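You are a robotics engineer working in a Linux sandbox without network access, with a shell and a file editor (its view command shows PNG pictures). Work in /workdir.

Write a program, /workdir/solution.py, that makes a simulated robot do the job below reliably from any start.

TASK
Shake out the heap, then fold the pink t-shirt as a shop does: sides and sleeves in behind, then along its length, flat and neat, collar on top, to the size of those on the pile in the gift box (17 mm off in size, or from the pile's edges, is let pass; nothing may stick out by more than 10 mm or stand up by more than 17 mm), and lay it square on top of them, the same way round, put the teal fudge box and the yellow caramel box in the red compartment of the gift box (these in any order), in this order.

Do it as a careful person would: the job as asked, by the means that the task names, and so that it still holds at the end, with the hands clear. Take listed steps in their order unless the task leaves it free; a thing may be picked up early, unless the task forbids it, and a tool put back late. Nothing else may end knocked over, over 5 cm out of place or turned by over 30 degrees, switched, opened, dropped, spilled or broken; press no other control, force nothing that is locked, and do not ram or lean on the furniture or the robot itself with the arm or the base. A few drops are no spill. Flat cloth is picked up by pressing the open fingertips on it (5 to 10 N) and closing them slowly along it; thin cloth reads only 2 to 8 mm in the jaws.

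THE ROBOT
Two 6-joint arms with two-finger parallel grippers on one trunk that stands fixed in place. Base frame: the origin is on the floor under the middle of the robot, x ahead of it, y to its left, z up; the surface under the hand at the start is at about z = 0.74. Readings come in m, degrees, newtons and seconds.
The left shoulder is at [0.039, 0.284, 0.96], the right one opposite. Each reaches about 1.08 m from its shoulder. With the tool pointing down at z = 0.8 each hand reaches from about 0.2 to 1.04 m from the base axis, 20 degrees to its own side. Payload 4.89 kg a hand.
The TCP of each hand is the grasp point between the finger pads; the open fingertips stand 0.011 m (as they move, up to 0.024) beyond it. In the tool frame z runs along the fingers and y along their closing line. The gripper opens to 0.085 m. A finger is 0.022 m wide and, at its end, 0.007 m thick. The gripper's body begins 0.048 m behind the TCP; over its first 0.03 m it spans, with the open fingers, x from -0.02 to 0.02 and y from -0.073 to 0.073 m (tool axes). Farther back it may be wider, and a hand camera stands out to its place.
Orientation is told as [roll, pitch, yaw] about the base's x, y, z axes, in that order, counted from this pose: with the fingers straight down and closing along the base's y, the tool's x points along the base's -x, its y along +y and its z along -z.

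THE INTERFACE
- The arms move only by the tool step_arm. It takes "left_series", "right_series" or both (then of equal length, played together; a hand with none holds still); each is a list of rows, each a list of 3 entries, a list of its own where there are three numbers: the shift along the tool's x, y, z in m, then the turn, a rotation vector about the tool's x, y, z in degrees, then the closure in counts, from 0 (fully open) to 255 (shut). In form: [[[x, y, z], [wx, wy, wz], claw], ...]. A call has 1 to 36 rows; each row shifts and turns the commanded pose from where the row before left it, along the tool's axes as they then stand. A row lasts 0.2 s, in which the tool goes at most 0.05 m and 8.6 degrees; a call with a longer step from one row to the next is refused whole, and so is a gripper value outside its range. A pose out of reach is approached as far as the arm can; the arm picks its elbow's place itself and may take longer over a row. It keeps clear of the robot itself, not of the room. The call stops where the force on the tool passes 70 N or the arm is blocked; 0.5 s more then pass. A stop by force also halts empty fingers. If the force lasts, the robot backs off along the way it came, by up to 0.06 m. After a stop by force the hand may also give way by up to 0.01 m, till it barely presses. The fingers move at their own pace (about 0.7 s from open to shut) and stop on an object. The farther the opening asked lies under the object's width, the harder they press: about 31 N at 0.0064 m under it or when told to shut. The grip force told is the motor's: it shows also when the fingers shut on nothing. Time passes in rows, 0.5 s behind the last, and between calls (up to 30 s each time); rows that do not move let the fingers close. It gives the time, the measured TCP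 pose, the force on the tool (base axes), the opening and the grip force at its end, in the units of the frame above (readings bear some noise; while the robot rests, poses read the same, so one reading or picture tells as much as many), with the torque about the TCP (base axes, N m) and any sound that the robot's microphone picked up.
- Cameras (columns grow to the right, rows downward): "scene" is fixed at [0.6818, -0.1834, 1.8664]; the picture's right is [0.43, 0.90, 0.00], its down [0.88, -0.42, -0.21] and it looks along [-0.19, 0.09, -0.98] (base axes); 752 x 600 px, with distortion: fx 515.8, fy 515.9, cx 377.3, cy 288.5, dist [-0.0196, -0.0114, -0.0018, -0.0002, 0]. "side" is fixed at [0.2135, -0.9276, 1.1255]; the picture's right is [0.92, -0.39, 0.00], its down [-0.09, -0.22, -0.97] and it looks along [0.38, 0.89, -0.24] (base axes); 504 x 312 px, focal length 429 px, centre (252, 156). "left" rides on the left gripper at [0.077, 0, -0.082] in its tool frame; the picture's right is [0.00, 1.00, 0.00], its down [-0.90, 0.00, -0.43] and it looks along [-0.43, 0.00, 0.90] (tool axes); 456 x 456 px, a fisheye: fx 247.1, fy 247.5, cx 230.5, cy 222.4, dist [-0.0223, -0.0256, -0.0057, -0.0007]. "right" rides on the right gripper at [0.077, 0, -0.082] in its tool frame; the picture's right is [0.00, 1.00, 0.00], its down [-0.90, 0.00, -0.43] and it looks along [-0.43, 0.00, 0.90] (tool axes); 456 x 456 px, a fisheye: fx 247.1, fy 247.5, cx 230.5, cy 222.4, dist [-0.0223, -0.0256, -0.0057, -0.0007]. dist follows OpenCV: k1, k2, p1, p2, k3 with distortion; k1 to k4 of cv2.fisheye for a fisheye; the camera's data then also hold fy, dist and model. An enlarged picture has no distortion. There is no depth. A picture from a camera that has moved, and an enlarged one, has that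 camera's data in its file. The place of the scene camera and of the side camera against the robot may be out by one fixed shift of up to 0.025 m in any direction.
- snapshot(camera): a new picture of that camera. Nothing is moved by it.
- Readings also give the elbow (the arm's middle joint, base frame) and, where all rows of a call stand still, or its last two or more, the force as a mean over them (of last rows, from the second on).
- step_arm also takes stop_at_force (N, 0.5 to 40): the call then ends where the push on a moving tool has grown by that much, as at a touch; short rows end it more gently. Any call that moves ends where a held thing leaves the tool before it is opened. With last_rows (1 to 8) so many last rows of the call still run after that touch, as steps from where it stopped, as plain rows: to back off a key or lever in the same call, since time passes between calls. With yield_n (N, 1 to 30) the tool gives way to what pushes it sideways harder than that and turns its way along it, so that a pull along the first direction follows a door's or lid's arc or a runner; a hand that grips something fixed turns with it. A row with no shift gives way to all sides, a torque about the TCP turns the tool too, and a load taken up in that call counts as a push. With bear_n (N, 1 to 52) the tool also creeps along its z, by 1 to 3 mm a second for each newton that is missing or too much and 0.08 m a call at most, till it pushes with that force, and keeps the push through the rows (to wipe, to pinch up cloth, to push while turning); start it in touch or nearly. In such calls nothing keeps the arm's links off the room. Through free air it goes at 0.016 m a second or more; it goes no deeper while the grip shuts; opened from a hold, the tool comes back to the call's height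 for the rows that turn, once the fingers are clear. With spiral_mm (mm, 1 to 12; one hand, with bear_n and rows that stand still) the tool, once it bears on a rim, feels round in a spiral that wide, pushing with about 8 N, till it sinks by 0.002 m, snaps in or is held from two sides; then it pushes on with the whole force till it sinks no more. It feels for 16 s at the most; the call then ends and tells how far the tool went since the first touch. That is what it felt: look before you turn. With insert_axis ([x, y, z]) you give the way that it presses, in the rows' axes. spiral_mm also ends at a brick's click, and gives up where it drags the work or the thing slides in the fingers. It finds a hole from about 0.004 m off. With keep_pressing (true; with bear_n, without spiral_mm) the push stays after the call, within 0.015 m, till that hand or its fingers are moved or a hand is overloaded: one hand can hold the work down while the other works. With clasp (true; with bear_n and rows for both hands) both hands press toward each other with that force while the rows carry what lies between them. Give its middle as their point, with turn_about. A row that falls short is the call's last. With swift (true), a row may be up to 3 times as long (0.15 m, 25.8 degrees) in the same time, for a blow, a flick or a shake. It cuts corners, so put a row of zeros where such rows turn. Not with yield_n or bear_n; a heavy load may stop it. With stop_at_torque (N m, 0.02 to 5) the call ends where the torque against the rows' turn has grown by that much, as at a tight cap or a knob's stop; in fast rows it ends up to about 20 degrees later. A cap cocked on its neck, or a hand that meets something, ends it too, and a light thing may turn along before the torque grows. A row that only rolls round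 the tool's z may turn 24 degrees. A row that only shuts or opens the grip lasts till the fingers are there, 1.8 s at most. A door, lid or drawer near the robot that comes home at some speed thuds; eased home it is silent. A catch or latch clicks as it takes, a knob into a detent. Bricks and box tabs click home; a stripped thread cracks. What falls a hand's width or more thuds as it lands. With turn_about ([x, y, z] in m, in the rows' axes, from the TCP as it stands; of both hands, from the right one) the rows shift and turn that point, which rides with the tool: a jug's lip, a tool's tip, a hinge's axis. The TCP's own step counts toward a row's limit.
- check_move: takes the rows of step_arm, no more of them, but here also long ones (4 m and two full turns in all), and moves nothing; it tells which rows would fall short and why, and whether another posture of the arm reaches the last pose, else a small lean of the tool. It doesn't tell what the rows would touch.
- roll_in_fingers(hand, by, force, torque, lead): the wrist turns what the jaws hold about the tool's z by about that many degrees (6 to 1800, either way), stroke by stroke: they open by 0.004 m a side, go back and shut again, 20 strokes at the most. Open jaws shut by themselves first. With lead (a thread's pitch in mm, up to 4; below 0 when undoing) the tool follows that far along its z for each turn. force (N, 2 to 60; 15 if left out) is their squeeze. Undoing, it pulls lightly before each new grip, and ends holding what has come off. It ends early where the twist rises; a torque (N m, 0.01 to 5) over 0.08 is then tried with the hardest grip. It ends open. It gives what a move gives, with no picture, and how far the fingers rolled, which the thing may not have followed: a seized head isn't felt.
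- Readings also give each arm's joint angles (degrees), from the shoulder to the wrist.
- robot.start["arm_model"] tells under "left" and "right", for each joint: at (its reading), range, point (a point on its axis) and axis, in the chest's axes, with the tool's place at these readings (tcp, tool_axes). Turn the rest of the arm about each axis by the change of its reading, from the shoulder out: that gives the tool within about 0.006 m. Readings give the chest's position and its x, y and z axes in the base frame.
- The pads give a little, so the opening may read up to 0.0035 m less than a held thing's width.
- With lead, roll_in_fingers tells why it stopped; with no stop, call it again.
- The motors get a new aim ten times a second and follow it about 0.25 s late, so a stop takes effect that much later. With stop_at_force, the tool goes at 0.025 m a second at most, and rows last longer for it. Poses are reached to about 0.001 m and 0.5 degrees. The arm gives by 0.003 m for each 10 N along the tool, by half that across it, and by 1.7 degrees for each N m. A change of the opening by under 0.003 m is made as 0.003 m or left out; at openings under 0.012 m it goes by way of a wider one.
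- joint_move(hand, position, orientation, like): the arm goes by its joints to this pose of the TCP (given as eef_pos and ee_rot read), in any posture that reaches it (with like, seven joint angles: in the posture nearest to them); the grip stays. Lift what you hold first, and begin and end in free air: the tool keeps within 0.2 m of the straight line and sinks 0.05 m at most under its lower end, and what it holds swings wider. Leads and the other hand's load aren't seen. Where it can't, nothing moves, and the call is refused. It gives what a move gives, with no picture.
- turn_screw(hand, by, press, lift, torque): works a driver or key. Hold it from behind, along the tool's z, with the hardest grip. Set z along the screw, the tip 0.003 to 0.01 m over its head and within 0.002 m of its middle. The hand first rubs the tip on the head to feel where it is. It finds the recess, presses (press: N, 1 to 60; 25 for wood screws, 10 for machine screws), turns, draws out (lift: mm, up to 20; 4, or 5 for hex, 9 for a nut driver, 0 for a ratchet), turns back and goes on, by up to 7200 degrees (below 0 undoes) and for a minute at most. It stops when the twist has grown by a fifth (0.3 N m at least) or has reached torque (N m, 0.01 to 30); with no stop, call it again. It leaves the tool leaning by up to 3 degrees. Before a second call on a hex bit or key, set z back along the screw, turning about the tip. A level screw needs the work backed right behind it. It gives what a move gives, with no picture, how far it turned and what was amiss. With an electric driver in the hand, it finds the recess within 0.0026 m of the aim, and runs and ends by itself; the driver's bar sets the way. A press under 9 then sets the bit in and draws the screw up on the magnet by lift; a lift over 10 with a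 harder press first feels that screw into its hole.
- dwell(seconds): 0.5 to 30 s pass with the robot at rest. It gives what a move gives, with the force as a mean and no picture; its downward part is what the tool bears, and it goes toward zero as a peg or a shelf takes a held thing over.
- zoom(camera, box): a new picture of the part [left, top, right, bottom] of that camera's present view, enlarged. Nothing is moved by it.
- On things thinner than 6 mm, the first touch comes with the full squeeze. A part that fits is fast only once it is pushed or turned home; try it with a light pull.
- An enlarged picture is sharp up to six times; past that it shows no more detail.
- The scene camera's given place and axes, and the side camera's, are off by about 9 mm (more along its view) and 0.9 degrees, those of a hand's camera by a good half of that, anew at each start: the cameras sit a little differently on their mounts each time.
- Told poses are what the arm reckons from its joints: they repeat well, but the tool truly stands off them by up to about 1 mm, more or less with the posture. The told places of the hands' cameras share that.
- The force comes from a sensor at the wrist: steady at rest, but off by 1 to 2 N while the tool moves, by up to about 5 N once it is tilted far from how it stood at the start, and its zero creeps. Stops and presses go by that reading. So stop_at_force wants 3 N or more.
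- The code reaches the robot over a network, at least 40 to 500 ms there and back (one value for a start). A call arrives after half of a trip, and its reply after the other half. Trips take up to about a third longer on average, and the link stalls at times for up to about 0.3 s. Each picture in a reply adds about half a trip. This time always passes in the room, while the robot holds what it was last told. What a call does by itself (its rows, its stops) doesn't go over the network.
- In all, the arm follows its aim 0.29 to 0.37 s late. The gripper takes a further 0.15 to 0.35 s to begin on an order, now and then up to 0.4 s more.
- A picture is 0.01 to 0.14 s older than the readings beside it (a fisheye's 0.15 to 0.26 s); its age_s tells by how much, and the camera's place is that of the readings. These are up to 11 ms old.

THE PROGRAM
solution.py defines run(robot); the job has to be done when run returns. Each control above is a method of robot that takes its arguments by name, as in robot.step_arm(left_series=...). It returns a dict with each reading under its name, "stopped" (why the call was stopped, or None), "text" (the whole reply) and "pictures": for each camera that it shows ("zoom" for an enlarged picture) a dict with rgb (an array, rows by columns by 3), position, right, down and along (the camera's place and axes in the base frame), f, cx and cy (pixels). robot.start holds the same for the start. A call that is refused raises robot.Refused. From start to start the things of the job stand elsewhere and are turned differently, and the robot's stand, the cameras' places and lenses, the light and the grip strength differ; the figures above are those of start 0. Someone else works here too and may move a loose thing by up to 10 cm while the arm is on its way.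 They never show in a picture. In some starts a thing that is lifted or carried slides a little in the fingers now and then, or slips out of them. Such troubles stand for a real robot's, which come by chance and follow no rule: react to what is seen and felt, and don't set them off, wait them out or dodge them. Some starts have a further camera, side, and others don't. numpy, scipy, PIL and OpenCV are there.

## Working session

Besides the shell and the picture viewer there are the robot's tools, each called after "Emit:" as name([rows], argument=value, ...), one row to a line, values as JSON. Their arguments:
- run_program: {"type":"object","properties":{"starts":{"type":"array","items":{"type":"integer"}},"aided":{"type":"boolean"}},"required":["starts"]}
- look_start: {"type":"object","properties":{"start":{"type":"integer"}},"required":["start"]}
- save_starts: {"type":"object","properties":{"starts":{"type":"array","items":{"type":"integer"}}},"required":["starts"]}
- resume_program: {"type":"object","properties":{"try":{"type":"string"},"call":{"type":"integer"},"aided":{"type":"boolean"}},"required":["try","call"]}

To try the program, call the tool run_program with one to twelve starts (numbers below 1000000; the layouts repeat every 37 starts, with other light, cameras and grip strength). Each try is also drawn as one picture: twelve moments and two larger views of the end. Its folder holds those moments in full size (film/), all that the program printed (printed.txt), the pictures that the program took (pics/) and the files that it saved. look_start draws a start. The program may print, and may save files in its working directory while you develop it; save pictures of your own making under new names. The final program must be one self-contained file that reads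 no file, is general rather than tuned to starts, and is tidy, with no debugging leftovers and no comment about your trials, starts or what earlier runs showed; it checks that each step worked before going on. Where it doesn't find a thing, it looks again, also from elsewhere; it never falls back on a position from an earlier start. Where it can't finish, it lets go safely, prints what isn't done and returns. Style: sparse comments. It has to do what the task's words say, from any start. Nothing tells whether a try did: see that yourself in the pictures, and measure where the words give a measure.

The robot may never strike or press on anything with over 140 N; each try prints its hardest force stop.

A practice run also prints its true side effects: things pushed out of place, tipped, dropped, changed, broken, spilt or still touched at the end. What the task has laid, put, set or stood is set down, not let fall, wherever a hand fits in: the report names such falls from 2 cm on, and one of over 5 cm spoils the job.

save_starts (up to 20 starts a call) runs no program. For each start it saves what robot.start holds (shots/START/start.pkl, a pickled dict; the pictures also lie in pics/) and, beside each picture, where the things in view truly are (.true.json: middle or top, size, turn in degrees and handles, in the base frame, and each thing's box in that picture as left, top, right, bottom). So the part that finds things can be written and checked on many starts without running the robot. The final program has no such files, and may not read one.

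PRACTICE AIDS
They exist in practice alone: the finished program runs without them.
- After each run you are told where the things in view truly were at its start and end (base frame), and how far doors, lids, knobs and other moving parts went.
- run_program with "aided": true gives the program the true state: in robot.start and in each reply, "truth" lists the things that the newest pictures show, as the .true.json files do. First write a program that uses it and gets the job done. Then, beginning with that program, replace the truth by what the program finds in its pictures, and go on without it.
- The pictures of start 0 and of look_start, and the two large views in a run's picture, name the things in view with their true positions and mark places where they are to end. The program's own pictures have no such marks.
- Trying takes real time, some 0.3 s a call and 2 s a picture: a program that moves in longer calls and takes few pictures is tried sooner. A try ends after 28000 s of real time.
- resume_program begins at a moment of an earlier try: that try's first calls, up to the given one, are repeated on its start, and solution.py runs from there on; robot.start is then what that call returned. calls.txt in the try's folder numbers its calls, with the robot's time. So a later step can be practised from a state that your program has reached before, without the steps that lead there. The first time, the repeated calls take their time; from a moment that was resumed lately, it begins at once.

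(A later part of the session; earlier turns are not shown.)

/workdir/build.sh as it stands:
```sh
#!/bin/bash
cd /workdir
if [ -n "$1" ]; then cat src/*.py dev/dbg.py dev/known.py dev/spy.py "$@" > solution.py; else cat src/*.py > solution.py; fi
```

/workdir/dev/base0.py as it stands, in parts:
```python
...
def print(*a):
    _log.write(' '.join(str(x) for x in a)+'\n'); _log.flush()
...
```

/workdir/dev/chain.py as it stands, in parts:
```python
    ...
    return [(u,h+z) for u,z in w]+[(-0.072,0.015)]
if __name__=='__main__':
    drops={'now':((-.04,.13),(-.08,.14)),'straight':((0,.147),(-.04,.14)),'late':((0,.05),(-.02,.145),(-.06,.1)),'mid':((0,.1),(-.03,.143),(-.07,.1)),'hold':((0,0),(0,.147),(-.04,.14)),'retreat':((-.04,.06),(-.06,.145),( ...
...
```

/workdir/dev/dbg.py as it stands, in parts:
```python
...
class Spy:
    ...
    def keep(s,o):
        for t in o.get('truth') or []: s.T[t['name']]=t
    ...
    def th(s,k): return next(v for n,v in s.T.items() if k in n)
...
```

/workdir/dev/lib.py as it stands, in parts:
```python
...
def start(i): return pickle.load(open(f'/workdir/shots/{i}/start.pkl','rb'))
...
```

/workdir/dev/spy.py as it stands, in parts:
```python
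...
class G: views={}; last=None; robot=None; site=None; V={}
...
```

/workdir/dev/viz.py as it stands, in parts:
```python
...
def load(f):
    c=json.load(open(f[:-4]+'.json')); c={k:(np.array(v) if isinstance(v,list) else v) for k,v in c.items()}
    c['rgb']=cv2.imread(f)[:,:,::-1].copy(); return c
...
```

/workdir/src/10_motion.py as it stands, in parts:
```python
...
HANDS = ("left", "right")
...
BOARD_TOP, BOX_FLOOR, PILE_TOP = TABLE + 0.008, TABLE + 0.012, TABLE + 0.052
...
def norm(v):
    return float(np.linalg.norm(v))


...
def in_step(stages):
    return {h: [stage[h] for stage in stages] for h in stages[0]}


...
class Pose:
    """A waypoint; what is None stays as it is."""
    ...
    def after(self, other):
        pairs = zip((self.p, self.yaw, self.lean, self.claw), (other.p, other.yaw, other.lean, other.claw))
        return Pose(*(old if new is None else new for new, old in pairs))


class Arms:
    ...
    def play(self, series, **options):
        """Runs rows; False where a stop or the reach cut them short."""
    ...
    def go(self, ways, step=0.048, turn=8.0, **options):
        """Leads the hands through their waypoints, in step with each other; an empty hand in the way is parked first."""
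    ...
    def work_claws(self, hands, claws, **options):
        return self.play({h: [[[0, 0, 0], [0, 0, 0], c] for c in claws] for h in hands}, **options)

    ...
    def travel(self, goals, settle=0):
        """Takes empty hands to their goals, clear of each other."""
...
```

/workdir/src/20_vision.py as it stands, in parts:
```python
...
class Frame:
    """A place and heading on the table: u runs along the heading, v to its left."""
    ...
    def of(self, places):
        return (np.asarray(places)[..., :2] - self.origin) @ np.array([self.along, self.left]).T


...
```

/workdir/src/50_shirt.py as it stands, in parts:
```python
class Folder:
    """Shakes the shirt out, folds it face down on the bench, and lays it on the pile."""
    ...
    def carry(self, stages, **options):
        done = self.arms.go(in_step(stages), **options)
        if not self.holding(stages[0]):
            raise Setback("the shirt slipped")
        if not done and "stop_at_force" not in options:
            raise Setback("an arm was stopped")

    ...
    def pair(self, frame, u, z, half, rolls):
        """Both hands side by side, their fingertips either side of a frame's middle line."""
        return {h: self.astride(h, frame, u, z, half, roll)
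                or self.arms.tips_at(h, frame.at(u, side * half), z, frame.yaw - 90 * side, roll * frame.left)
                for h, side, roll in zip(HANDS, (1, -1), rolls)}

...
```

```bash
cd /workdir && grep -A32 "^FAR" runs/037_start261/log.txt | grep -E "^(\[|FAR|TRIAL)" | cut -c1-120; grep ^PILE runs/037_start261/log.txt | tail -1; grep ^BUNDLE runs/037_start{261,224}/log.txt; sed -n 78,88p runs/037_start261/calls.txt | cut -c1-120
cat > dev/sw1.py <<'E'
import types
def main(robot):
    A=Arms(robot); F=Folder.__new__(Folder); F.arms=A
    pile=Frame(PILE[:2],PILE[2],.229,.189); F.site=types.SimpleNamespace(pile=pile); half=.064; hanging=.199; end=0.046-.1145
    def note(tag):
        T=G.robot.th('pink'); c=np.array(T['own_corners']); Q=pile
        print(tag,'|hem',(1000*Q.of(c[:2,:2])).round().astype(int).tolist(),(1000*c[:2,2]-794).round().astype(int).tolist(),'neck',(1000*Q.of(T['neck'][:2])).round().astype(int).tolist(),round(1000*T['neck'][2]-794),'top',T['top_z'])
    def holding(way): return [F.pair(pile,u,PILE_TOP+h,half,ROLLS) for u,h in way]
    top=holding([(FAR,hanging+.035)])[0]
    def fixed(way): return [{h:Pose(top[h].p+np.append(du*pile.along,dz-.035),top[h].yaw,top[h].lean) for h in HANDS} for du,dz in way]
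    for k,w in enumerate(WAYS):
        if k: F.carry(holding([(min(FAR,end+0.06),0.1),(FAR,hanging+0.04)]), step=0.04)
        if k or HANG: F.carry([top]*3,step=0.035); note('hang')
        rows=A.rows(in_step(fixed(w)),0.152,25.0); t=A.now['time']; A.play(rows,swift=True); note(f"{w} n={len(rows['left'])}")
E
```

```text
FAR 0.014999999999999847 [25, 40]
[81] step_arm n=8 {'swift': True} wall 902 t=179.9
[82] step_arm n=4 {} wall 909 t=181.6
[83] step_arm n=1 {'bear_n': 10.0} wall 978 t=187.5
[84] step_arm n=8 {} wall 1014 t=190.2
[85] step_arm n=21 {} wall 1067 t=195.3
[86] step_arm n=9 {'swift': True} wall 1119 t=198.9
TRIAL S f=0.015 0.28 0.035 0 late swung |hem [[17, 85], [28, -35]] [3, 1] sh [[-8, 6], [28, -35]] neck [60, -1] 1 top 0.
[87] step_arm n=3 {} wall 1146 t=200.4
TRIAL S f=0.015 0.28 0.035 0 late laid |hem [[13, 87], [27, -37]] [4, 1] sh [[-20, 6], [8, -38]] neck [60, -7] 2 top 0.8
[88] step_arm n=11 {} wall 1193 t=203.7
PILE (1.0424,0.1061) yaw -41.9 size 0.2275 x 0.1881 | COMP (0.9215,0.2128) yaw 48.1 size 0.2358 x 0.0515
runs/037_start261/log.txt:BUNDLE (0.6205,-0.1879) yaw 4.6 size 0.2055 x 0.1651 out 0.0016 vs pile [-0.1177 -0.5006] 46.5
runs/037_start224/log.txt:BUNDLE (0.6240,-0.1869) yaw 3.8 size 0.2124 x 0.1719 out 0.0035 vs pile [-0.1206 -0.498 ] 45.5
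78 172.5 s snapshot
79 175.3 s step_arm
80 175.5 s snapshot
81 179.9 s step_arm
82 181.6 s step_arm
83 187.5 s step_arm
84 190.2 s step_arm
85 195.3 s step_arm
86 198.9 s step_arm
87 200.4 s step_arm
88 203.7 s step_arm
```

```bash
cd /workdir && cat > dev/sw.sh <<'E'
#!/bin/bash
# sw.sh "WAYS"
echo "PILE=(1.0424,0.1061,-41.9); ROLLS=[25,40]; FAR=0.015; HANG=0; WAYS=$1" > /workdir/dev/swv.py; /workdir/build.sh dev/sw1.py dev/swv.py
E
chmod +x dev/sw.sh; dev/sw.sh "[[(-.08,.035),(-.16,.035),(-.08,.035),(0,.015),(-.04,-.115),(-.08,-.165)]]"
```

```text
(no output)
```

Emit:
resume_program(try="037_start261", call=85, aided=true)

```text
start 261: the program ran to its end; ended at 198 s after 1 calls; force stops 0; side effects: gift tee is still touched; picture: runs/039_start261/film.png
truly, at the start (base frame, m): pink t-shirt middle [0.613, -0.433, 0.772], its own corners (two of the hem, then the upper outer ends) [[0.562, -0.493, 0.741], [0.606, -0.435, 0.741], [0.719, -0.466, 0.741], [0.52, -0.419, 0.741]], the middle of its top edge [0.688, -0.388, 0.745], 21% lying open; teal fudge box middle [0.905, 0.309, 0.76], turned -132.0 degrees; red compartment of the gift box top [0.923, 0.212, 0.752], turned -132.0 degrees; yellow caramel box middle [0.825, 0.22, 0.76], turned -132.0 degrees
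truly, at the end (base frame, m): pink t-shirt middle [1.034, 0.115, 0.813], its own corners (two of the hem, then the upper outer ends) [[1.162, 0.097, 0.804], [1.086, 0.033, 0.799], [1.039, 0.12, 0.803], [1.03, 0.065, 0.818]], the middle of its top edge [1.117, 0.053, 0.8], 21% lying open; teal fudge box middle [0.905, 0.309, 0.76], turned -132.0 degrees; red compartment of the gift box top [0.923, 0.212, 0.752], turned -132.0 degrees; yellow caramel box middle [0.825, 0.22, 0.76], turned -132.0 degrees; folded white t-shirt middle [1.044, 0.103, 0.783], turned -131.0 degrees; present board middle [1.001, 0.143, 0.744], turned -132.0 degrees; brown gift box middle [1.025, 0.122, 0.762], turned -132.0 degrees; folded red t-shirt middle [1.053, 0.099, 0.762], turned -132.0 degrees; red checked napkin middle [1.418, 0.296, 0.76], its own corners [[1.361, 0.387, 0.741], [1.347, 0.295, 0.741], [1.335, 0.268, 0.741], [1.547, 0.267, 0.741]], 26% lying open
[(-0.08, 0.035), (-0.16, 0.035), (-0.08, 0.035), (0, 0.015), (-0.04, -0.115), (-0.08, -0.165)] n=6 |hem [[95, 73], [81, -25]] [10, 5] neck [91, 10] 6 top 0.858
```

```bash
cd /workdir; dev/sw.sh "[[(-.11,.035),(-.22,.035),(-.11,.035),(0,.015),(-.03,-.125),(-.07,-.165)]]"
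```

```text
(no output)
```

Emit:
resume_program(try="037_start261", call=85, aided=true)

```text
start 261: the program ran to its end; ended at 199 s after 1 calls; force stops 0; side effects: gift tee is still touched; picture: runs/040_start261/film.png
truly, at the start (base frame, m): pink t-shirt middle [0.613, -0.433, 0.772], its own corners (two of the hem, then the upper outer ends) [[0.562, -0.493, 0.741], [0.606, -0.435, 0.741], [0.719, -0.466, 0.741], [0.52, -0.419, 0.741]], the middle of its top edge [0.688, -0.388, 0.745], 21% lying open; teal fudge box middle [0.905, 0.309, 0.76], turned -132.0 degrees; red compartment of the gift box top [0.923, 0.212, 0.752], turned -132.0 degrees; yellow caramel box middle [0.825, 0.22, 0.76], turned -132.0 degrees
truly, at the end (base frame, m): pink t-shirt middle [1.031, 0.12, 0.815], its own corners (two of the hem, then the upper outer ends) [[1.151, 0.11, 0.803], [1.076, 0.048, 0.796], [1.038, 0.132, 0.804], [1.028, 0.073, 0.812]], the middle of its top edge [1.109, 0.063, 0.796], 20% lying open; teal fudge box middle [0.905, 0.309, 0.76], turned -132.0 degrees; red compartment of the gift box top [0.923, 0.212, 0.752], turned -132.0 degrees; yellow caramel box middle [0.825, 0.22, 0.76], turned -132.0 degrees; folded white t-shirt middle [1.044, 0.103, 0.783], turned -131.0 degrees; brown gift box middle [1.025, 0.122, 0.762], turned -132.0 degrees; present board middle [1.001, 0.143, 0.744], turned -132.0 degrees; folded red t-shirt middle [1.053, 0.099, 0.762], turned -132.0 degrees; red checked napkin middle [1.418, 0.296, 0.76], its own corners [[1.361, 0.387, 0.741], [1.347, 0.295, 0.741], [1.335, 0.268, 0.741], [1.547, 0.267, 0.741]], 26% lying open
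[(-0.11, 0.035), (-0.22, 0.035), (-0.11, 0.035), (0, 0.015), (-0.03, -0.125), (-0.07, -0.165)] n=6 |hem [[78, 75], [64, -21]] [9, 2] neck [78, 12] 2 top 0.857
```

```bash
cd /workdir; dev/sw.sh "[[(-.08,.035),(-.16,.035),(-.08,.035),(0,-.03),(-.02,-.15),(-.06,-.165)]]"
```

```text
(no output)
```

Emit:
resume_program(try="037_start261", call=85, aided=true)

```text
start 261: the program ran to its end; ended at 198 s after 1 calls; force stops 0; side effects: gift tee is still touched; picture: runs/041_start261/film.png
truly, at the start (base frame, m): pink t-shirt middle [0.613, -0.433, 0.772], its own corners (two of the hem, then the upper outer ends) [[0.562, -0.493, 0.741], [0.606, -0.435, 0.741], [0.719, -0.466, 0.741], [0.52, -0.419, 0.741]], the middle of its top edge [0.688, -0.388, 0.745], 21% lying open; teal fudge box middle [0.905, 0.309, 0.76], turned -132.0 degrees; red compartment of the gift box top [0.923, 0.212, 0.752], turned -132.0 degrees; yellow caramel box middle [0.825, 0.22, 0.76], turned -132.0 degrees
truly, at the end (base frame, m): pink t-shirt middle [1.051, 0.1, 0.819], its own corners (two of the hem, then the upper outer ends) [[1.082, 0.175, 0.796], [1.031, 0.097, 0.795], [1.067, 0.102, 0.813], [1.059, 0.041, 0.825]], the middle of its top edge [1.102, 0.066, 0.795], 17% lying open; teal fudge box middle [0.905, 0.309, 0.76], turned -132.0 degrees; red compartment of the gift box top [0.923, 0.212, 0.752], turned -132.0 degrees; yellow caramel box middle [0.825, 0.22, 0.76], turned -132.0 degrees; folded white t-shirt middle [1.044, 0.103, 0.783], turned -131.0 degrees; brown gift box middle [1.025, 0.122, 0.762], turned -132.0 degrees; present board middle [1.001, 0.143, 0.744], turned -132.0 degrees; folded red t-shirt middle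 [1.053, 0.099, 0.762], turned -132.0 degrees; red checked napkin middle [1.418, 0.296, 0.76], its own corners [[1.361, 0.387, 0.741], [1.347, 0.295, 0.741], [1.335, 0.268, 0.741], [1.547, 0.267, 0.741]], 26% lying open
[(-0.08, 0.035), (-0.16, 0.035), (-0.08, 0.035), (0, -0.03), (-0.02, -0.15), (-0.06, -0.165)] n=6 |hem [[-17, 78], [-2, -14]] [2, 1] neck [71, 10] 1 top 0.857
```

```bash
cd /workdir && cat > dev/chain2.py <<'E'
import numpy as np,itertools
def sim(ways,drag,tau,vmax=9.,bend=0.004,L=0.21,lin=0.5,N=14,mu=0.8):
    K=len(ways); n=max(map(len,ways)); W=np.array([[w[0]]*(n-len(w))+list(w) for w in ways],float)
    drag,tau,vmax,bend,lin=[np.broadcast_to(np.asarray(x,float),(K,)) for x in (drag,tau,vmax,bend,lin)]
    dt=0.002; l=L/N; X=np.zeros((K,N+1,2)); X[:]=W[:,:1]; X[:,:,1]-=np.arange(N+1)*l; V=np.zeros_like(X)
    a=W[:,0].copy(); b=a.copy(); first=np.full(K,np.nan); pitch=np.array([np.sin(0.6),-np.cos(0.6)]); tt=np.zeros(K); r_=np.arange(K)
    for s in range(-300,int((n*0.2+1.0)/dt)):
        i=np.minimum(tt.astype(int),n-1); j=np.minimum(i+1,n-1); d=W[r_,j]-W[r_,i]
        aim=W[r_,i]+d*np.minimum(1,tt-i)[:,None]
        if s>0: tt+=dt/np.maximum(0.2,np.abs(d[:,0])/vmax)
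        a+=(aim-a)*dt/tau[:,None]; b+=(a-b)*dt/tau[:,None]
        T=np.gradient(X,axis=1); T/=np.linalg.norm(T,axis=2,keepdims=True); Nn=T[...,::-1]*(1,-1); vn=(V*Nn).sum(2,keepdims=True)
        V+=dt*((0,-9.81)-drag[:,None,None]*np.abs(vn)*vn*Nn-(lin[:,None,None]+20*(s<0))*V); P=X+V*dt
        for _ in range(6):
            P[:,0]=b; P[:,1]=b+l*pitch
            for o in (0,1):
                d=P[:,o+1::2]-P[:,o:-1:2]; r=np.linalg.norm(d,axis=2,keepdims=True); c=0.5*(r-l)*d/r; P[:,o:-1:2]+=c; P[:,o+1::2]-=c
        c=bend[:,None,None]*(P[:,:-2]+P[:,2:]-2*P[:,1:-1]); P[:,1:-1]+=c; P[:,:-2]-=c/2; P[:,2:]-=c/2
        pen=np.maximum(-P[...,1],0); P[...,1]+=pen; dx=P[...,0]-X[...,0]; P[...,0]-=np.sign(dx)*np.minimum(np.abs(dx),mu*pen)
        hit=np.isnan(first)&(pen[:,-1]>0); first[hit]=P[hit,-1,0]
        V=(P-X)/dt; X=P
    return first,X[:,-1,0]
h=0.199
def full(w): return [(0,h+.035)]+[(u,h+z) for u,z in w]
DATA=[([(-.08,.035),(-.16,.035),(-.08,.035),(0,.015),(-.04,-.115),(-.08,-.165)],76),
([(-.11,.035),(-.22,.035),(-.11,.035),(0,.015),(-.03,-.125),(-.07,-.165)],63),
([(-.08,.035),(-.16,.035),(-.08,.035),(0,-.03),(-.02,-.15),(-.06,-.165)],56),
([(-.11,.035),(-.22,.035),(-.11,.035),(0,.035),(0,.035),(0,-.112),(-.04,-.165)],-10),
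]
if __name__=='__main__':
    keys=list(itertools.product((0,1,3,6,12),(0.02,0.04,0.07,0.11),(0.3,0.4,0.5,9),(0.002,0.02),(0.3,2)))
    P=np.repeat(np.array(keys),len(DATA),0); ways=[full(w) for w,_ in DATA]*len(keys)
    f,e=sim(ways,P[:,0],P[:,1],P[:,2],P[:,3],lin=P[:,4]); e=e.reshape(len(keys),-1)*1000; f=f.reshape(e.shape)*1000
    err=np.sqrt(((e-[d for _,d in DATA])**2*[1,1,1,.2,*[1]*(len(DATA)-4)]).mean(1))
    for i in np.argsort(err)[:20]: print(keys[i],round(err[i]),e[i].round(),f[i].round())
E
time python3 dev/chain2.py; dev/sw.sh "[[(-.08,.035),(-.16,.035),(-.08,.035),(0,.045),(-.02,-.1),(-.06,-.165)]]"
```

```text
(1, 0.02, 0.3, 0.002, 0.3) 22 [82. 24. 69. 21.] [91. 26. 21. 12.]
(0, 0.02, 0.3, 0.002, 0.3) 23 [73. 23. 76.  7.] [101.  25.  82.   2.]
(0, 0.02, 0.3, 0.02, 0.3) 25 [100.  26.  77.  13.] [107.  28.  72.  15.]
(0, 0.04, 0.3, 0.02, 0.3) 26 [107.  23.  56.  26.] [107.  26.  46.  16.]
(0, 0.04, 0.3, 0.002, 0.3) 30 [109.  21.  79.  31.] [101.  24.  58.   6.]
(1, 0.04, 0.3, 0.002, 0.3) 32 [81. 18. 11. -9.] [ 85.  24. -13.  13.]
(0, 0.07, 0.3, 0.002, 0.3) 32 [94. 15. 19. 18.] [90. 18.  1. 10.]
(1, 0.04, 0.3, 0.02, 0.3) 40 [ 84.  22. -11.  13.] [ 86.  24. -17.  22.]
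(1, 0.02, 0.3, 0.02, 0.3) 41 [ 84.  23. -13.  16.] [88. 26. -6. 25.]
(0, 0.07, 0.3, 0.02, 0.3) 43 [ 94.  13. -11.  11.] [95. 18. -2. 18.]
(1, 0.07, 0.3, 0.002, 0.3) 43 [ 72.   9. -11.  -9.] [ 68.  16. -33.  14.]
(0, 0.11, 0.3, 0.002, 0.3) 45 [ 59.   7. -10.  14.] [ 56.   1. -31.  10.]
(0, 0.11, 0.3, 0.02, 0.3) 50 [ 87.   3. -22.  13.] [ 60.   2. -29.  14.]
(1, 0.11, 0.3, 0.002, 0.3) 54 [ 42.   3. -25.  13.] [ 35.  -0. -45.  12.]
(3, 0.07, 0.3, 0.002, 0.3) 54 [ 40.  15. -34.  14.] [ 30.  11. -57.  25.]
(1, 0.07, 0.3, 0.02, 0.3) 54 [ 71.  16. -41.  18.] [ 71.  16. -32.  21.]
(0, 0.02, 0.3, 0.02, 2) 56 [ 56.  19. -42.  33.] [ 56.  20. -53.  36.]
(3, 0.02, 0.3, 0.02, 0.3) 56 [ 52.  20. -42.  41.] [ 53.  22. -52.  41.]
(0, 0.07, 0.4, 0.002, 0.3) 56 [ 51. 111. -41.  24.] [ -28.  111. -102.   35.]
(3, 0.02, 0.3, 0.002, 0.3) 56 [ 64.  15. -43.  30.] [ 59.  23. -51.  31.]
real	0m30.449s
user	0m22.352s
sys	0m0.385s
```

Emit:
resume_program(try="037_start261", call=85, aided=true)

```text
start 261: the program ran to its end; ended at 198 s after 1 calls; force stops 0; side effects: gift tee is still touched; picture: runs/042_start261/film.png
truly, at the start (base frame, m): pink t-shirt middle [0.613, -0.433, 0.772], its own corners (two of the hem, then the upper outer ends) [[0.562, -0.493, 0.741], [0.606, -0.435, 0.741], [0.719, -0.466, 0.741], [0.52, -0.419, 0.741]], the middle of its top edge [0.688, -0.388, 0.745], 21% lying open; teal fudge box middle [0.905, 0.309, 0.76], turned -132.0 degrees; red compartment of the gift box top [0.923, 0.212, 0.752], turned -132.0 degrees; yellow caramel box middle [0.825, 0.22, 0.76], turned -132.0 degrees
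truly, at the end (base frame, m): pink t-shirt middle [1.027, 0.123, 0.815], its own corners (two of the hem, then the upper outer ends) [[1.143, 0.12, 0.802], [1.067, 0.055, 0.799], [1.025, 0.138, 0.803], [1.018, 0.082, 0.813]], the middle of its top edge [1.102, 0.073, 0.796], 19% lying open; teal fudge box middle [0.905, 0.309, 0.76], turned -132.0 degrees; red compartment of the gift box top [0.923, 0.212, 0.752], turned -132.0 degrees; yellow caramel box middle [0.825, 0.22, 0.76], turned -132.0 degrees; folded white t-shirt middle [1.044, 0.103, 0.783], turned -131.0 degrees; brown gift box middle [1.025, 0.122, 0.762], turned -132.0 degrees; present board middle [1.001, 0.143, 0.744], turned -132.0 degrees; folded red t-shirt middle [1.053, 0.099, 0.762], turned -132.0 degrees; red checked napkin middle [1.418, 0.296, 0.76], its own corners [[1.361, 0.387, 0.741], [1.347, 0.295, 0.741], [1.335, 0.268, 0.741], [1.547, 0.267, 0.741]], 26% lying open
[(-0.08, 0.035), (-0.16, 0.035), (-0.08, 0.035), (0, 0.045), (-0.02, -0.1), (-0.06, -0.165)] n=6 |hem [[66, 78], [52, -22]] [8, 5] neck [66, 15] 2 top 0.859
```

```bash
cd /workdir && dev/sw.sh "[[(-.07,.035),(-.14,.035),(0,.035),(0,-.01),(-.02,-.15),(-.06,-.165)]]"
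```

```text
(no output)
```

Emit:
resume_program(try="037_start261", call=85, aided=true)

```text
start 261: the program ran to its end; ended at 199 s after 1 calls; force stops 0; side effects: gift tee is still touched; picture: runs/043_start261/film.png
truly, at the start (base frame, m): pink t-shirt middle [0.613, -0.433, 0.772], its own corners (two of the hem, then the upper outer ends) [[0.562, -0.493, 0.741], [0.606, -0.435, 0.741], [0.719, -0.466, 0.741], [0.52, -0.419, 0.741]], the middle of its top edge [0.688, -0.388, 0.745], 21% lying open; teal fudge box middle [0.905, 0.309, 0.76], turned -132.0 degrees; red compartment of the gift box top [0.923, 0.212, 0.752], turned -132.0 degrees; yellow caramel box middle [0.825, 0.22, 0.76], turned -132.0 degrees
truly, at the end (base frame, m): pink t-shirt middle [1.032, 0.118, 0.822], its own corners (two of the hem, then the upper outer ends) [[1.11, 0.146, 0.795], [1.041, 0.077, 0.795], [1.028, 0.132, 0.814], [1.026, 0.081, 0.812]], the middle of its top edge [1.076, 0.088, 0.795], 14% lying open; teal fudge box middle [0.905, 0.309, 0.76], turned -132.0 degrees; red compartment of the gift box top [0.923, 0.212, 0.752], turned -132.0 degrees; yellow caramel box middle [0.825, 0.22, 0.76], turned -132.0 degrees; folded white t-shirt middle [1.044, 0.103, 0.783], turned -131.0 degrees; brown gift box middle [1.025, 0.122, 0.762], turned -132.0 degrees; present board middle [1.001, 0.143, 0.744], turned -132.0 degrees; folded red t-shirt middle [1.053, 0.099, 0.762], turned -132.0 degrees; red checked napkin middle [1.418, 0.296, 0.76], its own corners [[1.361, 0.387, 0.741], [1.347, 0.295, 0.741], [1.335, 0.268, 0.741], [1.547, 0.267, 0.741]], 26% lying open
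[(-0.07, 0.035), (-0.14, 0.035), (0, 0.035), (0, -0.01), (-0.02, -0.15), (-0.06, -0.165)] n=6 |hem [[24, 75], [18, -23]] [1, 1] neck [37, 9] 1 top 0.861
```

```bash
cd /workdir && dev/sw.sh "[[(-.08,.035),(-.16,.035),(-.08,.035),(0,.035),(-.08,.035),(-.16,.035),(-.08,.035),(0,.015),(-.04,-.115),(-.08,-.165)]]"
```

```text
(no output)
```

Emit:
resume_program(try="037_start261", call=85, aided=true)

```text
start 261: the program ran to its end; ended at 199 s after 1 calls; force stops 0; side effects: gift tee is still touched; picture: runs/044_start261/film.png
truly, at the start (base frame, m): pink t-shirt middle [0.613, -0.433, 0.772], its own corners (two of the hem, then the upper outer ends) [[0.562, -0.493, 0.741], [0.606, -0.435, 0.741], [0.719, -0.466, 0.741], [0.52, -0.419, 0.741]], the middle of its top edge [0.688, -0.388, 0.745], 21% lying open; teal fudge box middle [0.905, 0.309, 0.76], turned -132.0 degrees; red compartment of the gift box top [0.923, 0.212, 0.752], turned -132.0 degrees; yellow caramel box middle [0.825, 0.22, 0.76], turned -132.0 degrees
truly, at the end (base frame, m): pink t-shirt middle [1.029, 0.119, 0.814], its own corners (two of the hem, then the upper outer ends) [[1.154, 0.113, 0.804], [1.074, 0.039, 0.799], [1.035, 0.124, 0.803], [1.031, 0.072, 0.816]], the middle of its top edge [1.109, 0.061, 0.799], 20% lying open; teal fudge box middle [0.905, 0.309, 0.76], turned -132.0 degrees; red compartment of the gift box top [0.923, 0.212, 0.752], turned -132.0 degrees; yellow caramel box middle [0.825, 0.22, 0.76], turned -132.0 degrees; folded white t-shirt middle [1.044, 0.103, 0.783], turned -131.0 degrees; present board middle [1.001, 0.143, 0.744], turned -132.0 degrees; brown gift box middle [1.025, 0.122, 0.762],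 turned -132.0 degrees; folded red t-shirt middle [1.053, 0.099, 0.762], turned -132.0 degrees; red checked napkin middle [1.418, 0.296, 0.76], its own corners [[1.361, 0.387, 0.741], [1.347, 0.295, 0.741], [1.335, 0.268, 0.741], [1.547, 0.267, 0.741]], 26% lying open
[(-0.08, 0.035), (-0.16, 0.035), (-0.08, 0.035), (0, 0.035), (-0.08, 0.035), (-0.16, 0.035), (-0.08, 0.035), (0, 0.015), (-0.04, -0.115), (-0.08, -0.165)] n=10 |hem [[78, 80], [68, -29]] [10, 5] neck [80, 11] 5 top 0.858
```

```bash
cd /workdir && cat > dev/chain3.py <<'E'
import numpy as np,sys,pickle
def sim(ways,Q,N=12):
    K=len(ways); n=max(map(len,ways)); W=np.array([[w[0]]*(n-len(w))+list(w) for w in ways],float)
    drag,tau,tau2,vmax,vz,bend,lin,L,pit,mu,off=Q.T
    dt=0.0025; l=(L/N)[:,None,None]; X=np.zeros((K,N+1,2)); X[:]=W[:,:1]; X[:,:,1]-=np.arange(N+1)*l[:,:,0]; V=np.zeros_like(X)
    a=W[:,0].copy(); b=a.copy(); first=np.full(K,np.nan); pitch=np.c_[np.sin(pit),-np.cos(pit)]; tt=np.zeros(K); r_=np.arange(K)
    for s in range(-200,int((n*0.2+1.3)/dt)):
        i=np.minimum(tt.astype(int),n-1); j=np.minimum(i+1,n-1); d=W[r_,j]-W[r_,i]
        aim=W[r_,i]+d*np.minimum(1,tt-i)[:,None]
        if s>0: tt+=dt/np.maximum(np.maximum(0.2,np.abs(d[:,0])/vmax),np.abs(d[:,1])/vz)
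        a+=(aim-a)*dt/tau[:,None]; b+=(a-b)*dt/tau2[:,None]
        T=np.gradient(X,axis=1); T/=np.linalg.norm(T,axis=2,keepdims=True); Nn=T[...,::-1]*(1,-1); vn=(V*Nn).sum(2,keepdims=True)
        V+=dt*((0,-9.81)-drag[:,None,None]*np.abs(vn)*vn*Nn-(lin[:,None,None]+25*(s<0))*V); P=X+V*dt
        for _ in range(6):
            P[:,0]=b; P[:,1]=b+l[:,0]*pitch
            for o in (0,1):
                d=P[:,o+1::2]-P[:,o:-1:2]; r=np.linalg.norm(d,axis=2,keepdims=True); c=0.5*(r-l)*d/r; P[:,o:-1:2]+=c; P[:,o+1::2]-=c
        c=bend[:,None,None]*(P[:,:-2]+P[:,2:]-2*P[:,1:-1]); P[:,1:-1]+=c; P[:,:-2]-=c/2; P[:,2:]-=c/2
        pen=np.maximum(-P[...,1],0); P[...,1]+=pen; dx=P[...,0]-X[...,0]; P[...,0]-=np.sign(dx)*np.minimum(np.abs(dx),mu[:,None]*pen)
        hit=np.isnan(first)&(pen[:,-1]>0); first[hit]=P[hit,-1,0]
        V=(P-X)/dt; X=P
    return 1000*(first+off),1000*(X[:,-1,0]+off)
h=0.199
def full(w): return [(0,h+.035)]+[(u,h+z) for u,z in w]
DATA=[([(-.08,.035),(-.16,.035),(-.08,.035),(0,.015),(-.04,-.115),(-.08,-.165)],76),
([(-.11,.035),(-.22,.035),(-.11,.035),(0,.015),(-.03,-.125),(-.07,-.165)],63),
([(-.08,.035),(-.16,.035),(-.08,.035),(0,-.03),(-.02,-.15),(-.06,-.165)],56),
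([(-.08,.035),(-.16,.035),(-.08,.035),(0,.045),(-.02,-.1),(-.06,-.165)],51),
([(-.07,.035),(-.14,.035),(0,.035),(0,-.01),(-.02,-.15),(-.06,-.165)],22),
([(-.08,.035),(-.16,.035),(-.08,.035),(0,.035),(-.08,.035),(-.16,.035),(-.08,.035),(0,.015),(-.04,-.115),(-.08,-.165)],65),
]
exec(open('/workdir/dev/more.py').read())
LO=np.array([0,.01,.01,.25,.3,.001,0,.18,0,.3,-.01]); HI=np.array([6,.15,.1,.9,.9,.05,3,.215,1,1.2,.02])
def pred(Q,ws):
    f,e=sim([full(w) for w in ws]*len(Q),np.repeat(Q,len(ws),0)); return f.reshape(len(Q),-1),e.reshape(len(Q),-1)
if __name__=='__main__':
    rng=np.random.default_rng(int(sys.argv[1])); U=rng.random((300,len(LO))); keep=None
    for it in range(5):
        f,e=pred(LO+U*(HI-LO),[w for w,_ in DATA]); err=np.sqrt(((e-[d for _,d in DATA])**2).mean(1))
        A=np.c_[err,U,e]; keep=A if keep is None else np.r_[keep,A]; keep=keep[np.argsort(keep[:,0])[:25]]
        B=keep[:,1:1+len(LO)]; U=np.clip(B[rng.integers(25,size=200)]+0.6*(B[rng.integers(25,size=200)]-B[rng.integers(25,size=200)]),0,1)
    np.set_printoptions(precision=3,suppress=True,linewidth=200)
    Q=LO+B*(HI-LO); pickle.dump(Q,open(f'/tmp/fit{sys.argv[1]}.pkl','wb'))
    for k,q in zip(keep[:4],Q): print(round(k[0],1),q,k[1+len(LO):].round())
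E
echo "" > dev/more.py; nproc; time (for s in 1 2 3; do OMP_NUM_THREADS=1 python3 dev/chain3.py $s & done; wait)
```

```text
2
15.7 [0.857 0.122 0.038 0.569 0.3   0.05  1.018 0.182 0.248 0.3   0.02 ] [65. 74. 34. 53. 49. 62.]
16.1 [0.    0.131 0.01  0.567 0.3   0.05  0.995 0.186 0.    0.38  0.02 ] [63. 74. 32. 47. 46. 57.]
16.1 [0.384 0.126 0.031 0.465 0.3   0.05  0.836 0.185 0.037 0.363 0.02 ] [61. 67. 32. 48. 48. 57.]
16.3 [0.857 0.118 0.037 0.544 0.3   0.05  1.107 0.18  0.283 0.3   0.02 ] [64. 73. 33. 52. 51. 61.]
17.9 [0.    0.081 0.063 0.45  0.3   0.018 0.    0.208 0.622 0.3   0.007] [67. 51. 72. 44. 59. 67.]
18.9 [0.182 0.04  0.052 0.459 0.3   0.021 0.168 0.2   0.505 0.428 0.003] [64. 45. 54. 37. 59. 73.]
18.9 [0.182 0.04  0.052 0.459 0.3   0.021 0.168 0.2   0.505 0.428 0.003] [64. 45. 54. 37. 59. 73.]
19.0 [0.52  0.101 0.066 0.397 0.3   0.016 0.126 0.201 0.788 0.365 0.009] [72. 63. 53. 51. 67. 54.]
18.3 [ 0.     0.02   0.082  0.495  0.348  0.026  0.498  0.192  0.82   0.33  -0.007] [54. 50. 49. 38. 50. 46.]
18.3 [ 0.     0.02   0.082  0.495  0.348  0.026  0.498  0.192  0.82   0.33  -0.007] [54. 50. 49. 38. 50. 46.]
18.4 [ 0.     0.026  0.09   0.412  0.388  0.019  0.589  0.193  0.667  0.3   -0.005] [59. 50. 51. 52. 60. 55.]
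18.8 [3.935 0.135 0.026 0.302 0.325 0.031 0.    0.18  0.676 1.2   0.02 ] [59. 37. 40. 39. 48. 54.]
real	2m24.724s
user	4m21.618s
sys	0m2.422s
```

```bash
cd /workdir && cat > dev/timing.py <<'E'
import types
def main(robot):
    A=Arms(robot); F=Folder.__new__(Folder); F.arms=A
    pile=Frame((1.0429,0.1048),-41.8,.229,.189); F.site=types.SimpleNamespace(pile=pile); half=.064; hanging=.199
    def null():
        A.work_claws(HANDS,[0]); return A.now['time']
    rolls=[25,40]
    def holding(way): return [F.pair(pile,u,PILE_TOP+h,half,rolls) for u,h in way]
    for far in (0.015,-0.02):
        top=holding([(far,hanging+.035)])[0]
        def fixed(way): return [{h:Pose(top[h].p+np.append(du*pile.along,dz-.035),top[h].yaw,top[h].lean) for h in HANDS} for du,dz in way]
        A.travel({h:top[h].after(Pose(claw=0)) for h in HANDS})
        adapt=lambda w: holding([(far+du,hanging+dz) for du,dz in w])
        U=lambda b:[(-b/2,.035),(-b,.035),(-b/2,.035),(0,.035)]*8
        for name,mk,w in (('u.16',fixed,U(.16)),('u.22',fixed,U(.22)),('u.28',fixed,U(.28)),('adapt.16',adapt,U(.16)),('z.13',fixed,[(-.04,-.1),(0,.035)]*16),('z.07',fixed,[(-.02,-.035),(0,.035)]*16)):
            rows=A.rows(in_step(mk(w)),0.152,25.0); t0=null(); t1=null()
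            ok=A.play(rows,swift=True); n=len(rows['left'])
            print(far,name,'n',n,'base %.2f'%(t1-t0),'extra %.2f'%(A.now['time']-t1-(t1-t0)-0.2*(n-1)),ok,[l[:100] for l in A.now['text'].split('\n') if not l.startswith(('left','right','time','chest','pictures','truth','taken','stops'))][:2])
E
./build.sh dev/timing.py
```

```text
(no output)
```

Emit:
run_program(starts=[261], aided=false)

```text
start 261: the program ran to its end; ended at 33 s after 10 calls; force stops 0; side effects: none; picture: runs/045_start261/film.png
truly, at the start (base frame, m): pink t-shirt middle [0.613, -0.433, 0.772], its own corners (two of the hem, then the upper outer ends) [[0.562, -0.493, 0.741], [0.606, -0.435, 0.741], [0.719, -0.466, 0.741], [0.52, -0.419, 0.741]], the middle of its top edge [0.688, -0.388, 0.745], 21% lying open; teal fudge box middle [0.905, 0.309, 0.76], turned -132.0 degrees; red compartment of the gift box top [0.923, 0.212, 0.752], turned -132.0 degrees; yellow caramel box middle [0.825, 0.22, 0.76], turned -132.0 degrees
truly, at the end (base frame, m): pink t-shirt middle [0.613, -0.433, 0.772], its own corners (two of the hem, then the upper outer ends) [[0.562, -0.493, 0.741], [0.606, -0.435, 0.741], [0.719, -0.466, 0.741], [0.52, -0.419, 0.741]], the middle of its top edge [0.688, -0.388, 0.745], 21% lying open; teal fudge box middle [0.905, 0.309, 0.76], turned -132.0 degrees; red compartment of the gift box top [0.923, 0.212, 0.752], turned -132.0 degrees; yellow caramel box middle [0.825, 0.22, 0.76], turned -132.0 degrees; folded white t-shirt middle [1.044, 0.103, 0.783], turned -131.0 degrees; folded red t-shirt middle [1.053, 0.099, 0.762], turned -132.0 degrees; brown gift box middle [1.025, 0.122, 0.762], turned -132.0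 degrees; present board middle [1.001, 0.143, 0.744], turned -132.0 degrees
0.015 u.16 n 32 base 1.10 extra 2.40 True []
0.015 u.22 n 32 base 1.20 extra 5.00 True []
```

```bash
cd /workdir && tail -5 runs/045_start261/log.txt | cut -c1-200; python3 - <<'E'
import pickle
s=pickle.load(open('shots/0/start.pkl','rb')); print(s['arm_model']['left']); print(s['text'][:1500])
E
cat > dev/timing.py <<'E'
import types
def main(robot):
    A=Arms(robot); F=Folder.__new__(Folder); F.arms=A
    pile=Frame((1.0429,0.1048),-41.8,.229,.189); F.site=types.SimpleNamespace(pile=pile); half=.064; hanging=.199
    def null():
        A.work_claws(HANDS,[0]); return A.now['time']
    rolls=[25,40]
    def holding(way): return [F.pair(pile,u,PILE_TOP+h,half,rolls) for u,h in way]
    def J(): return np.array([A.now[h+'_joint angles'] for h in HANDS])
    far=0.015
    top=holding([(far,hanging+.035)])[0]
    def fixed(way): return [{h:Pose(top[h].p+np.append(du*pile.along,dz-.035),top[h].yaw,top[h].lean) for h in HANDS} for du,dz in way]
    A.travel({h:top[h].after(Pose(claw=0)) for h in HANDS})
    adapt=lambda w: holding([(far+du,hanging+dz) for du,dz in w])
    for name,mk,a,b in (('f',fixed,(0,.035),(-.04,.035)),('f',fixed,(0,.035),(-.06,.035)),('f',fixed,(0,.035),(-.08,.035)),('f',fixed,(-.08,.035),(-.16,.035)),('f',fixed,(-.08,.035),(-.21,.035)),
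        ('f',fixed,(0,.035),(0,-.1)),('f',fixed,(0,.035),(-.04,-.1)),('f',fixed,(0,.035),(0,-.05)),('a',adapt,(0,.035),(-.08,.035)),('a',adapt,(-.08,.035),(-.16,.035)),('a',adapt,(0,.035),(-.04,-.1))):
        A.go(in_step(mk([b]))); j1=J(); A.go(in_step(mk([a]))); j0=J()
        rows=A.rows(in_step(mk([b,a]*8)),0.149,25.0); t0=null(); t1=null()
        ok=A.play(rows,swift=True); n=len(rows['left'])
        print(name,a,b,'n',n,'row %.3f'%((A.now['time']-t1-(t1-t0)+0.2)/n),np.abs(j1-j0).round().astype(int).tolist())
E
./build.sh dev/timing.py
```

```text
           ~~~~~~~~~~~~^^
Refused: row 29 steps farther than a row can; nothing moved

{'at': [8.62, 16.3, 0.0, 81.07, 97.34, 90.0, 8.61], 'range': [[-170.0, 170.0], [-95.0, 112.0], [0.0, 0.0], [2.0, 164.0], [-66.0, 273.0], [-170.0, 170.0], [-175.0, 175.0]], 'point': [[0.06, 0.42, 0.0], [0.0393, 0.2836, 0.0], [0.0393, 0.2836, 0.0], [0.1769, 0.3952, 0.4079], [0.5612, 0.337, 0.3577], [0.5422, 0.2114, 0.3577], [0.641, 0.1964, 0.2576]], 'axis': [[0.0, 0.0, -1.0], [0.1498, 0.9887, 0.0], [0.0, 0.0, 0.0], [0.1498, 0.9887, 0.0], [-0.1498, -0.9887, 0.0], [0.9887, -0.1498, -0.0005], [0.0005, -0.0001, 1.0]], 'slides': [False, False, False, False, False, False, False], 'tcp': [0.641, 0.1965, 0.1156], 'tool_axes': [[-1.0, 0.0001, 0.0005], [0.0001, 1.0, 0.0001], [-0.0005, 0.0001, -1.0]]}
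time: 0.0
left_eef_pos: [0.641, 0.1964, 1.0757]
left_ee_rot: [0.0, 0.0, 0.0]
left_ft_force: [0.0, 0.0, 0.0]
left_moment: [0.0, 0.0, 0.0]
left_opening: 0.0852
left_grasp_force: 0.0
left_joint angles: [8.6, 16.3, 0.0, 81.1, 97.3, 90.0, 8.6]
left_elbow: [0.1769, 0.3951, 1.368]
right_eef_pos: [0.5186, -0.2127, 1.0523]
right_ee_rot: [0.0, 0.0, 0.0]
right_ft_force: [0.0, 0.0, 0.0]
right_moment: [0.0, 0.0, 0.0]
right_opening: 0.0852
right_grasp_force: 0.0
right_joint angles: [8.9, 0.5, 0.0, 102.9, 103.4, 90.0, 8.9]
right_elbow: [0.0632, -0.4121, 1.3849]
chest position: [-0.0, 0.0, 0.9601]
chest axes: [[1.0, 0.0, 0.0], [0.0, 1.0, 0.0], [0.0, 0.0, 1.0]]
```

Emit:
run_program(starts=[261], aided=true)

```text
start 261: the program ran to its end; ended at 131 s after 56 calls; force stops 0; side effects: none; picture: runs/046_start261/film.png
truly, at the start (base frame, m): pink t-shirt middle [0.613, -0.433, 0.772], its own corners (two of the hem, then the upper outer ends) [[0.562, -0.493, 0.741], [0.606, -0.435, 0.741], [0.719, -0.466, 0.741], [0.52, -0.419, 0.741]], the middle of its top edge [0.688, -0.388, 0.745], 21% lying open; teal fudge box middle [0.905, 0.309, 0.76], turned -132.0 degrees; red compartment of the gift box top [0.923, 0.212, 0.752], turned -132.0 degrees; yellow caramel box middle [0.825, 0.22, 0.76], turned -132.0 degrees
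truly, at the end (base frame, m): pink t-shirt middle [0.613, -0.433, 0.772], its own corners (two of the hem, then the upper outer ends) [[0.562, -0.493, 0.741], [0.606, -0.435, 0.741], [0.719, -0.466, 0.741], [0.52, -0.419, 0.741]], the middle of its top edge [0.688, -0.388, 0.745], 21% lying open; teal fudge box middle [0.905, 0.309, 0.76], turned -132.0 degrees; red compartment of the gift box top [0.923, 0.212, 0.752], turned -132.0 degrees; yellow caramel box middle [0.825, 0.22, 0.76], turned -132.0 degrees; folded white t-shirt middle [1.044, 0.103, 0.783], turned -131.0 degrees; folded red t-shirt middle [1.053, 0.099, 0.762], turned -132.0 degrees; brown gift box middle [1.025, 0.122, 0.762], turned -132.0 degrees; present board middle [1.001, 0.143, 0.744], turned -132.0 degrees
f (0, 0.035) (-0.04, 0.035) n 16 row 0.200 [[2, 10, 0, 20, 11, 2, 2], [2, 4, 0, 8, 4, 2, 1]]
f (0, 0.035) (-0.06, 0.035) n 16 row 0.263 [[3, 14, 0, 28, 14, 2, 1], [4, 5, 0, 10, 5, 3, 2]]
f (0, 0.035) (-0.08, 0.035) n 16 row 0.306 [[3, 16, 0, 32, 16, 3, 2], [5, 7, 0, 13, 6, 4, 4]]
f (-0.08, 0.035) (-0.16, 0.035) n 16 row 0.219 [[4, 10, 0, 19, 8, 3, 2], [5, 3, 0, 6, 2, 4, 3]]
f (-0.08, 0.035) (-0.21, 0.035) n 16 row 0.294 [[7, 15, 0, 28, 12, 6, 4], [9, 5, 0, 10, 4, 7, 6]]
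f (0, 0.035) (0, -0.1) n 16 row 0.263 [[0, 5, 0, 11, 16, 1, 0], [0, 4, 0, 11, 15, 0, 0]]
f (0, 0.035) (-0.04, -0.1) n 16 row 0.325 [[2, 3, 0, 26, 23, 1, 1], [2, 2, 0, 16, 18, 2, 2]]
f (0, 0.035) (0, -0.05) n 16 row 0.219 [[0, 2, 0, 9, 12, 0, 0], [0, 2, 0, 9, 12, 0, 0]]
a (0, 0.035) (-0.08, 0.035) n 32 row 0.206 [[0, 7, 0, 2, 25, 10, 10], [1, 3, 0, 1, 17, 19, 18]]
a (-0.08, 0.035) (-0.16, 0.035) n 16 row 0.225 [[0, 2, 0, 2, 20, 9, 5], [4, 6, 0, 12, 4, 1, 6]]
a (0, 0.035) (-0.04, -0.1) n 32 row 0.216 [[1, 2, 0, 7, 8, 8, 8], [4, 5, 0, 2, 9, 25, 17]]
```

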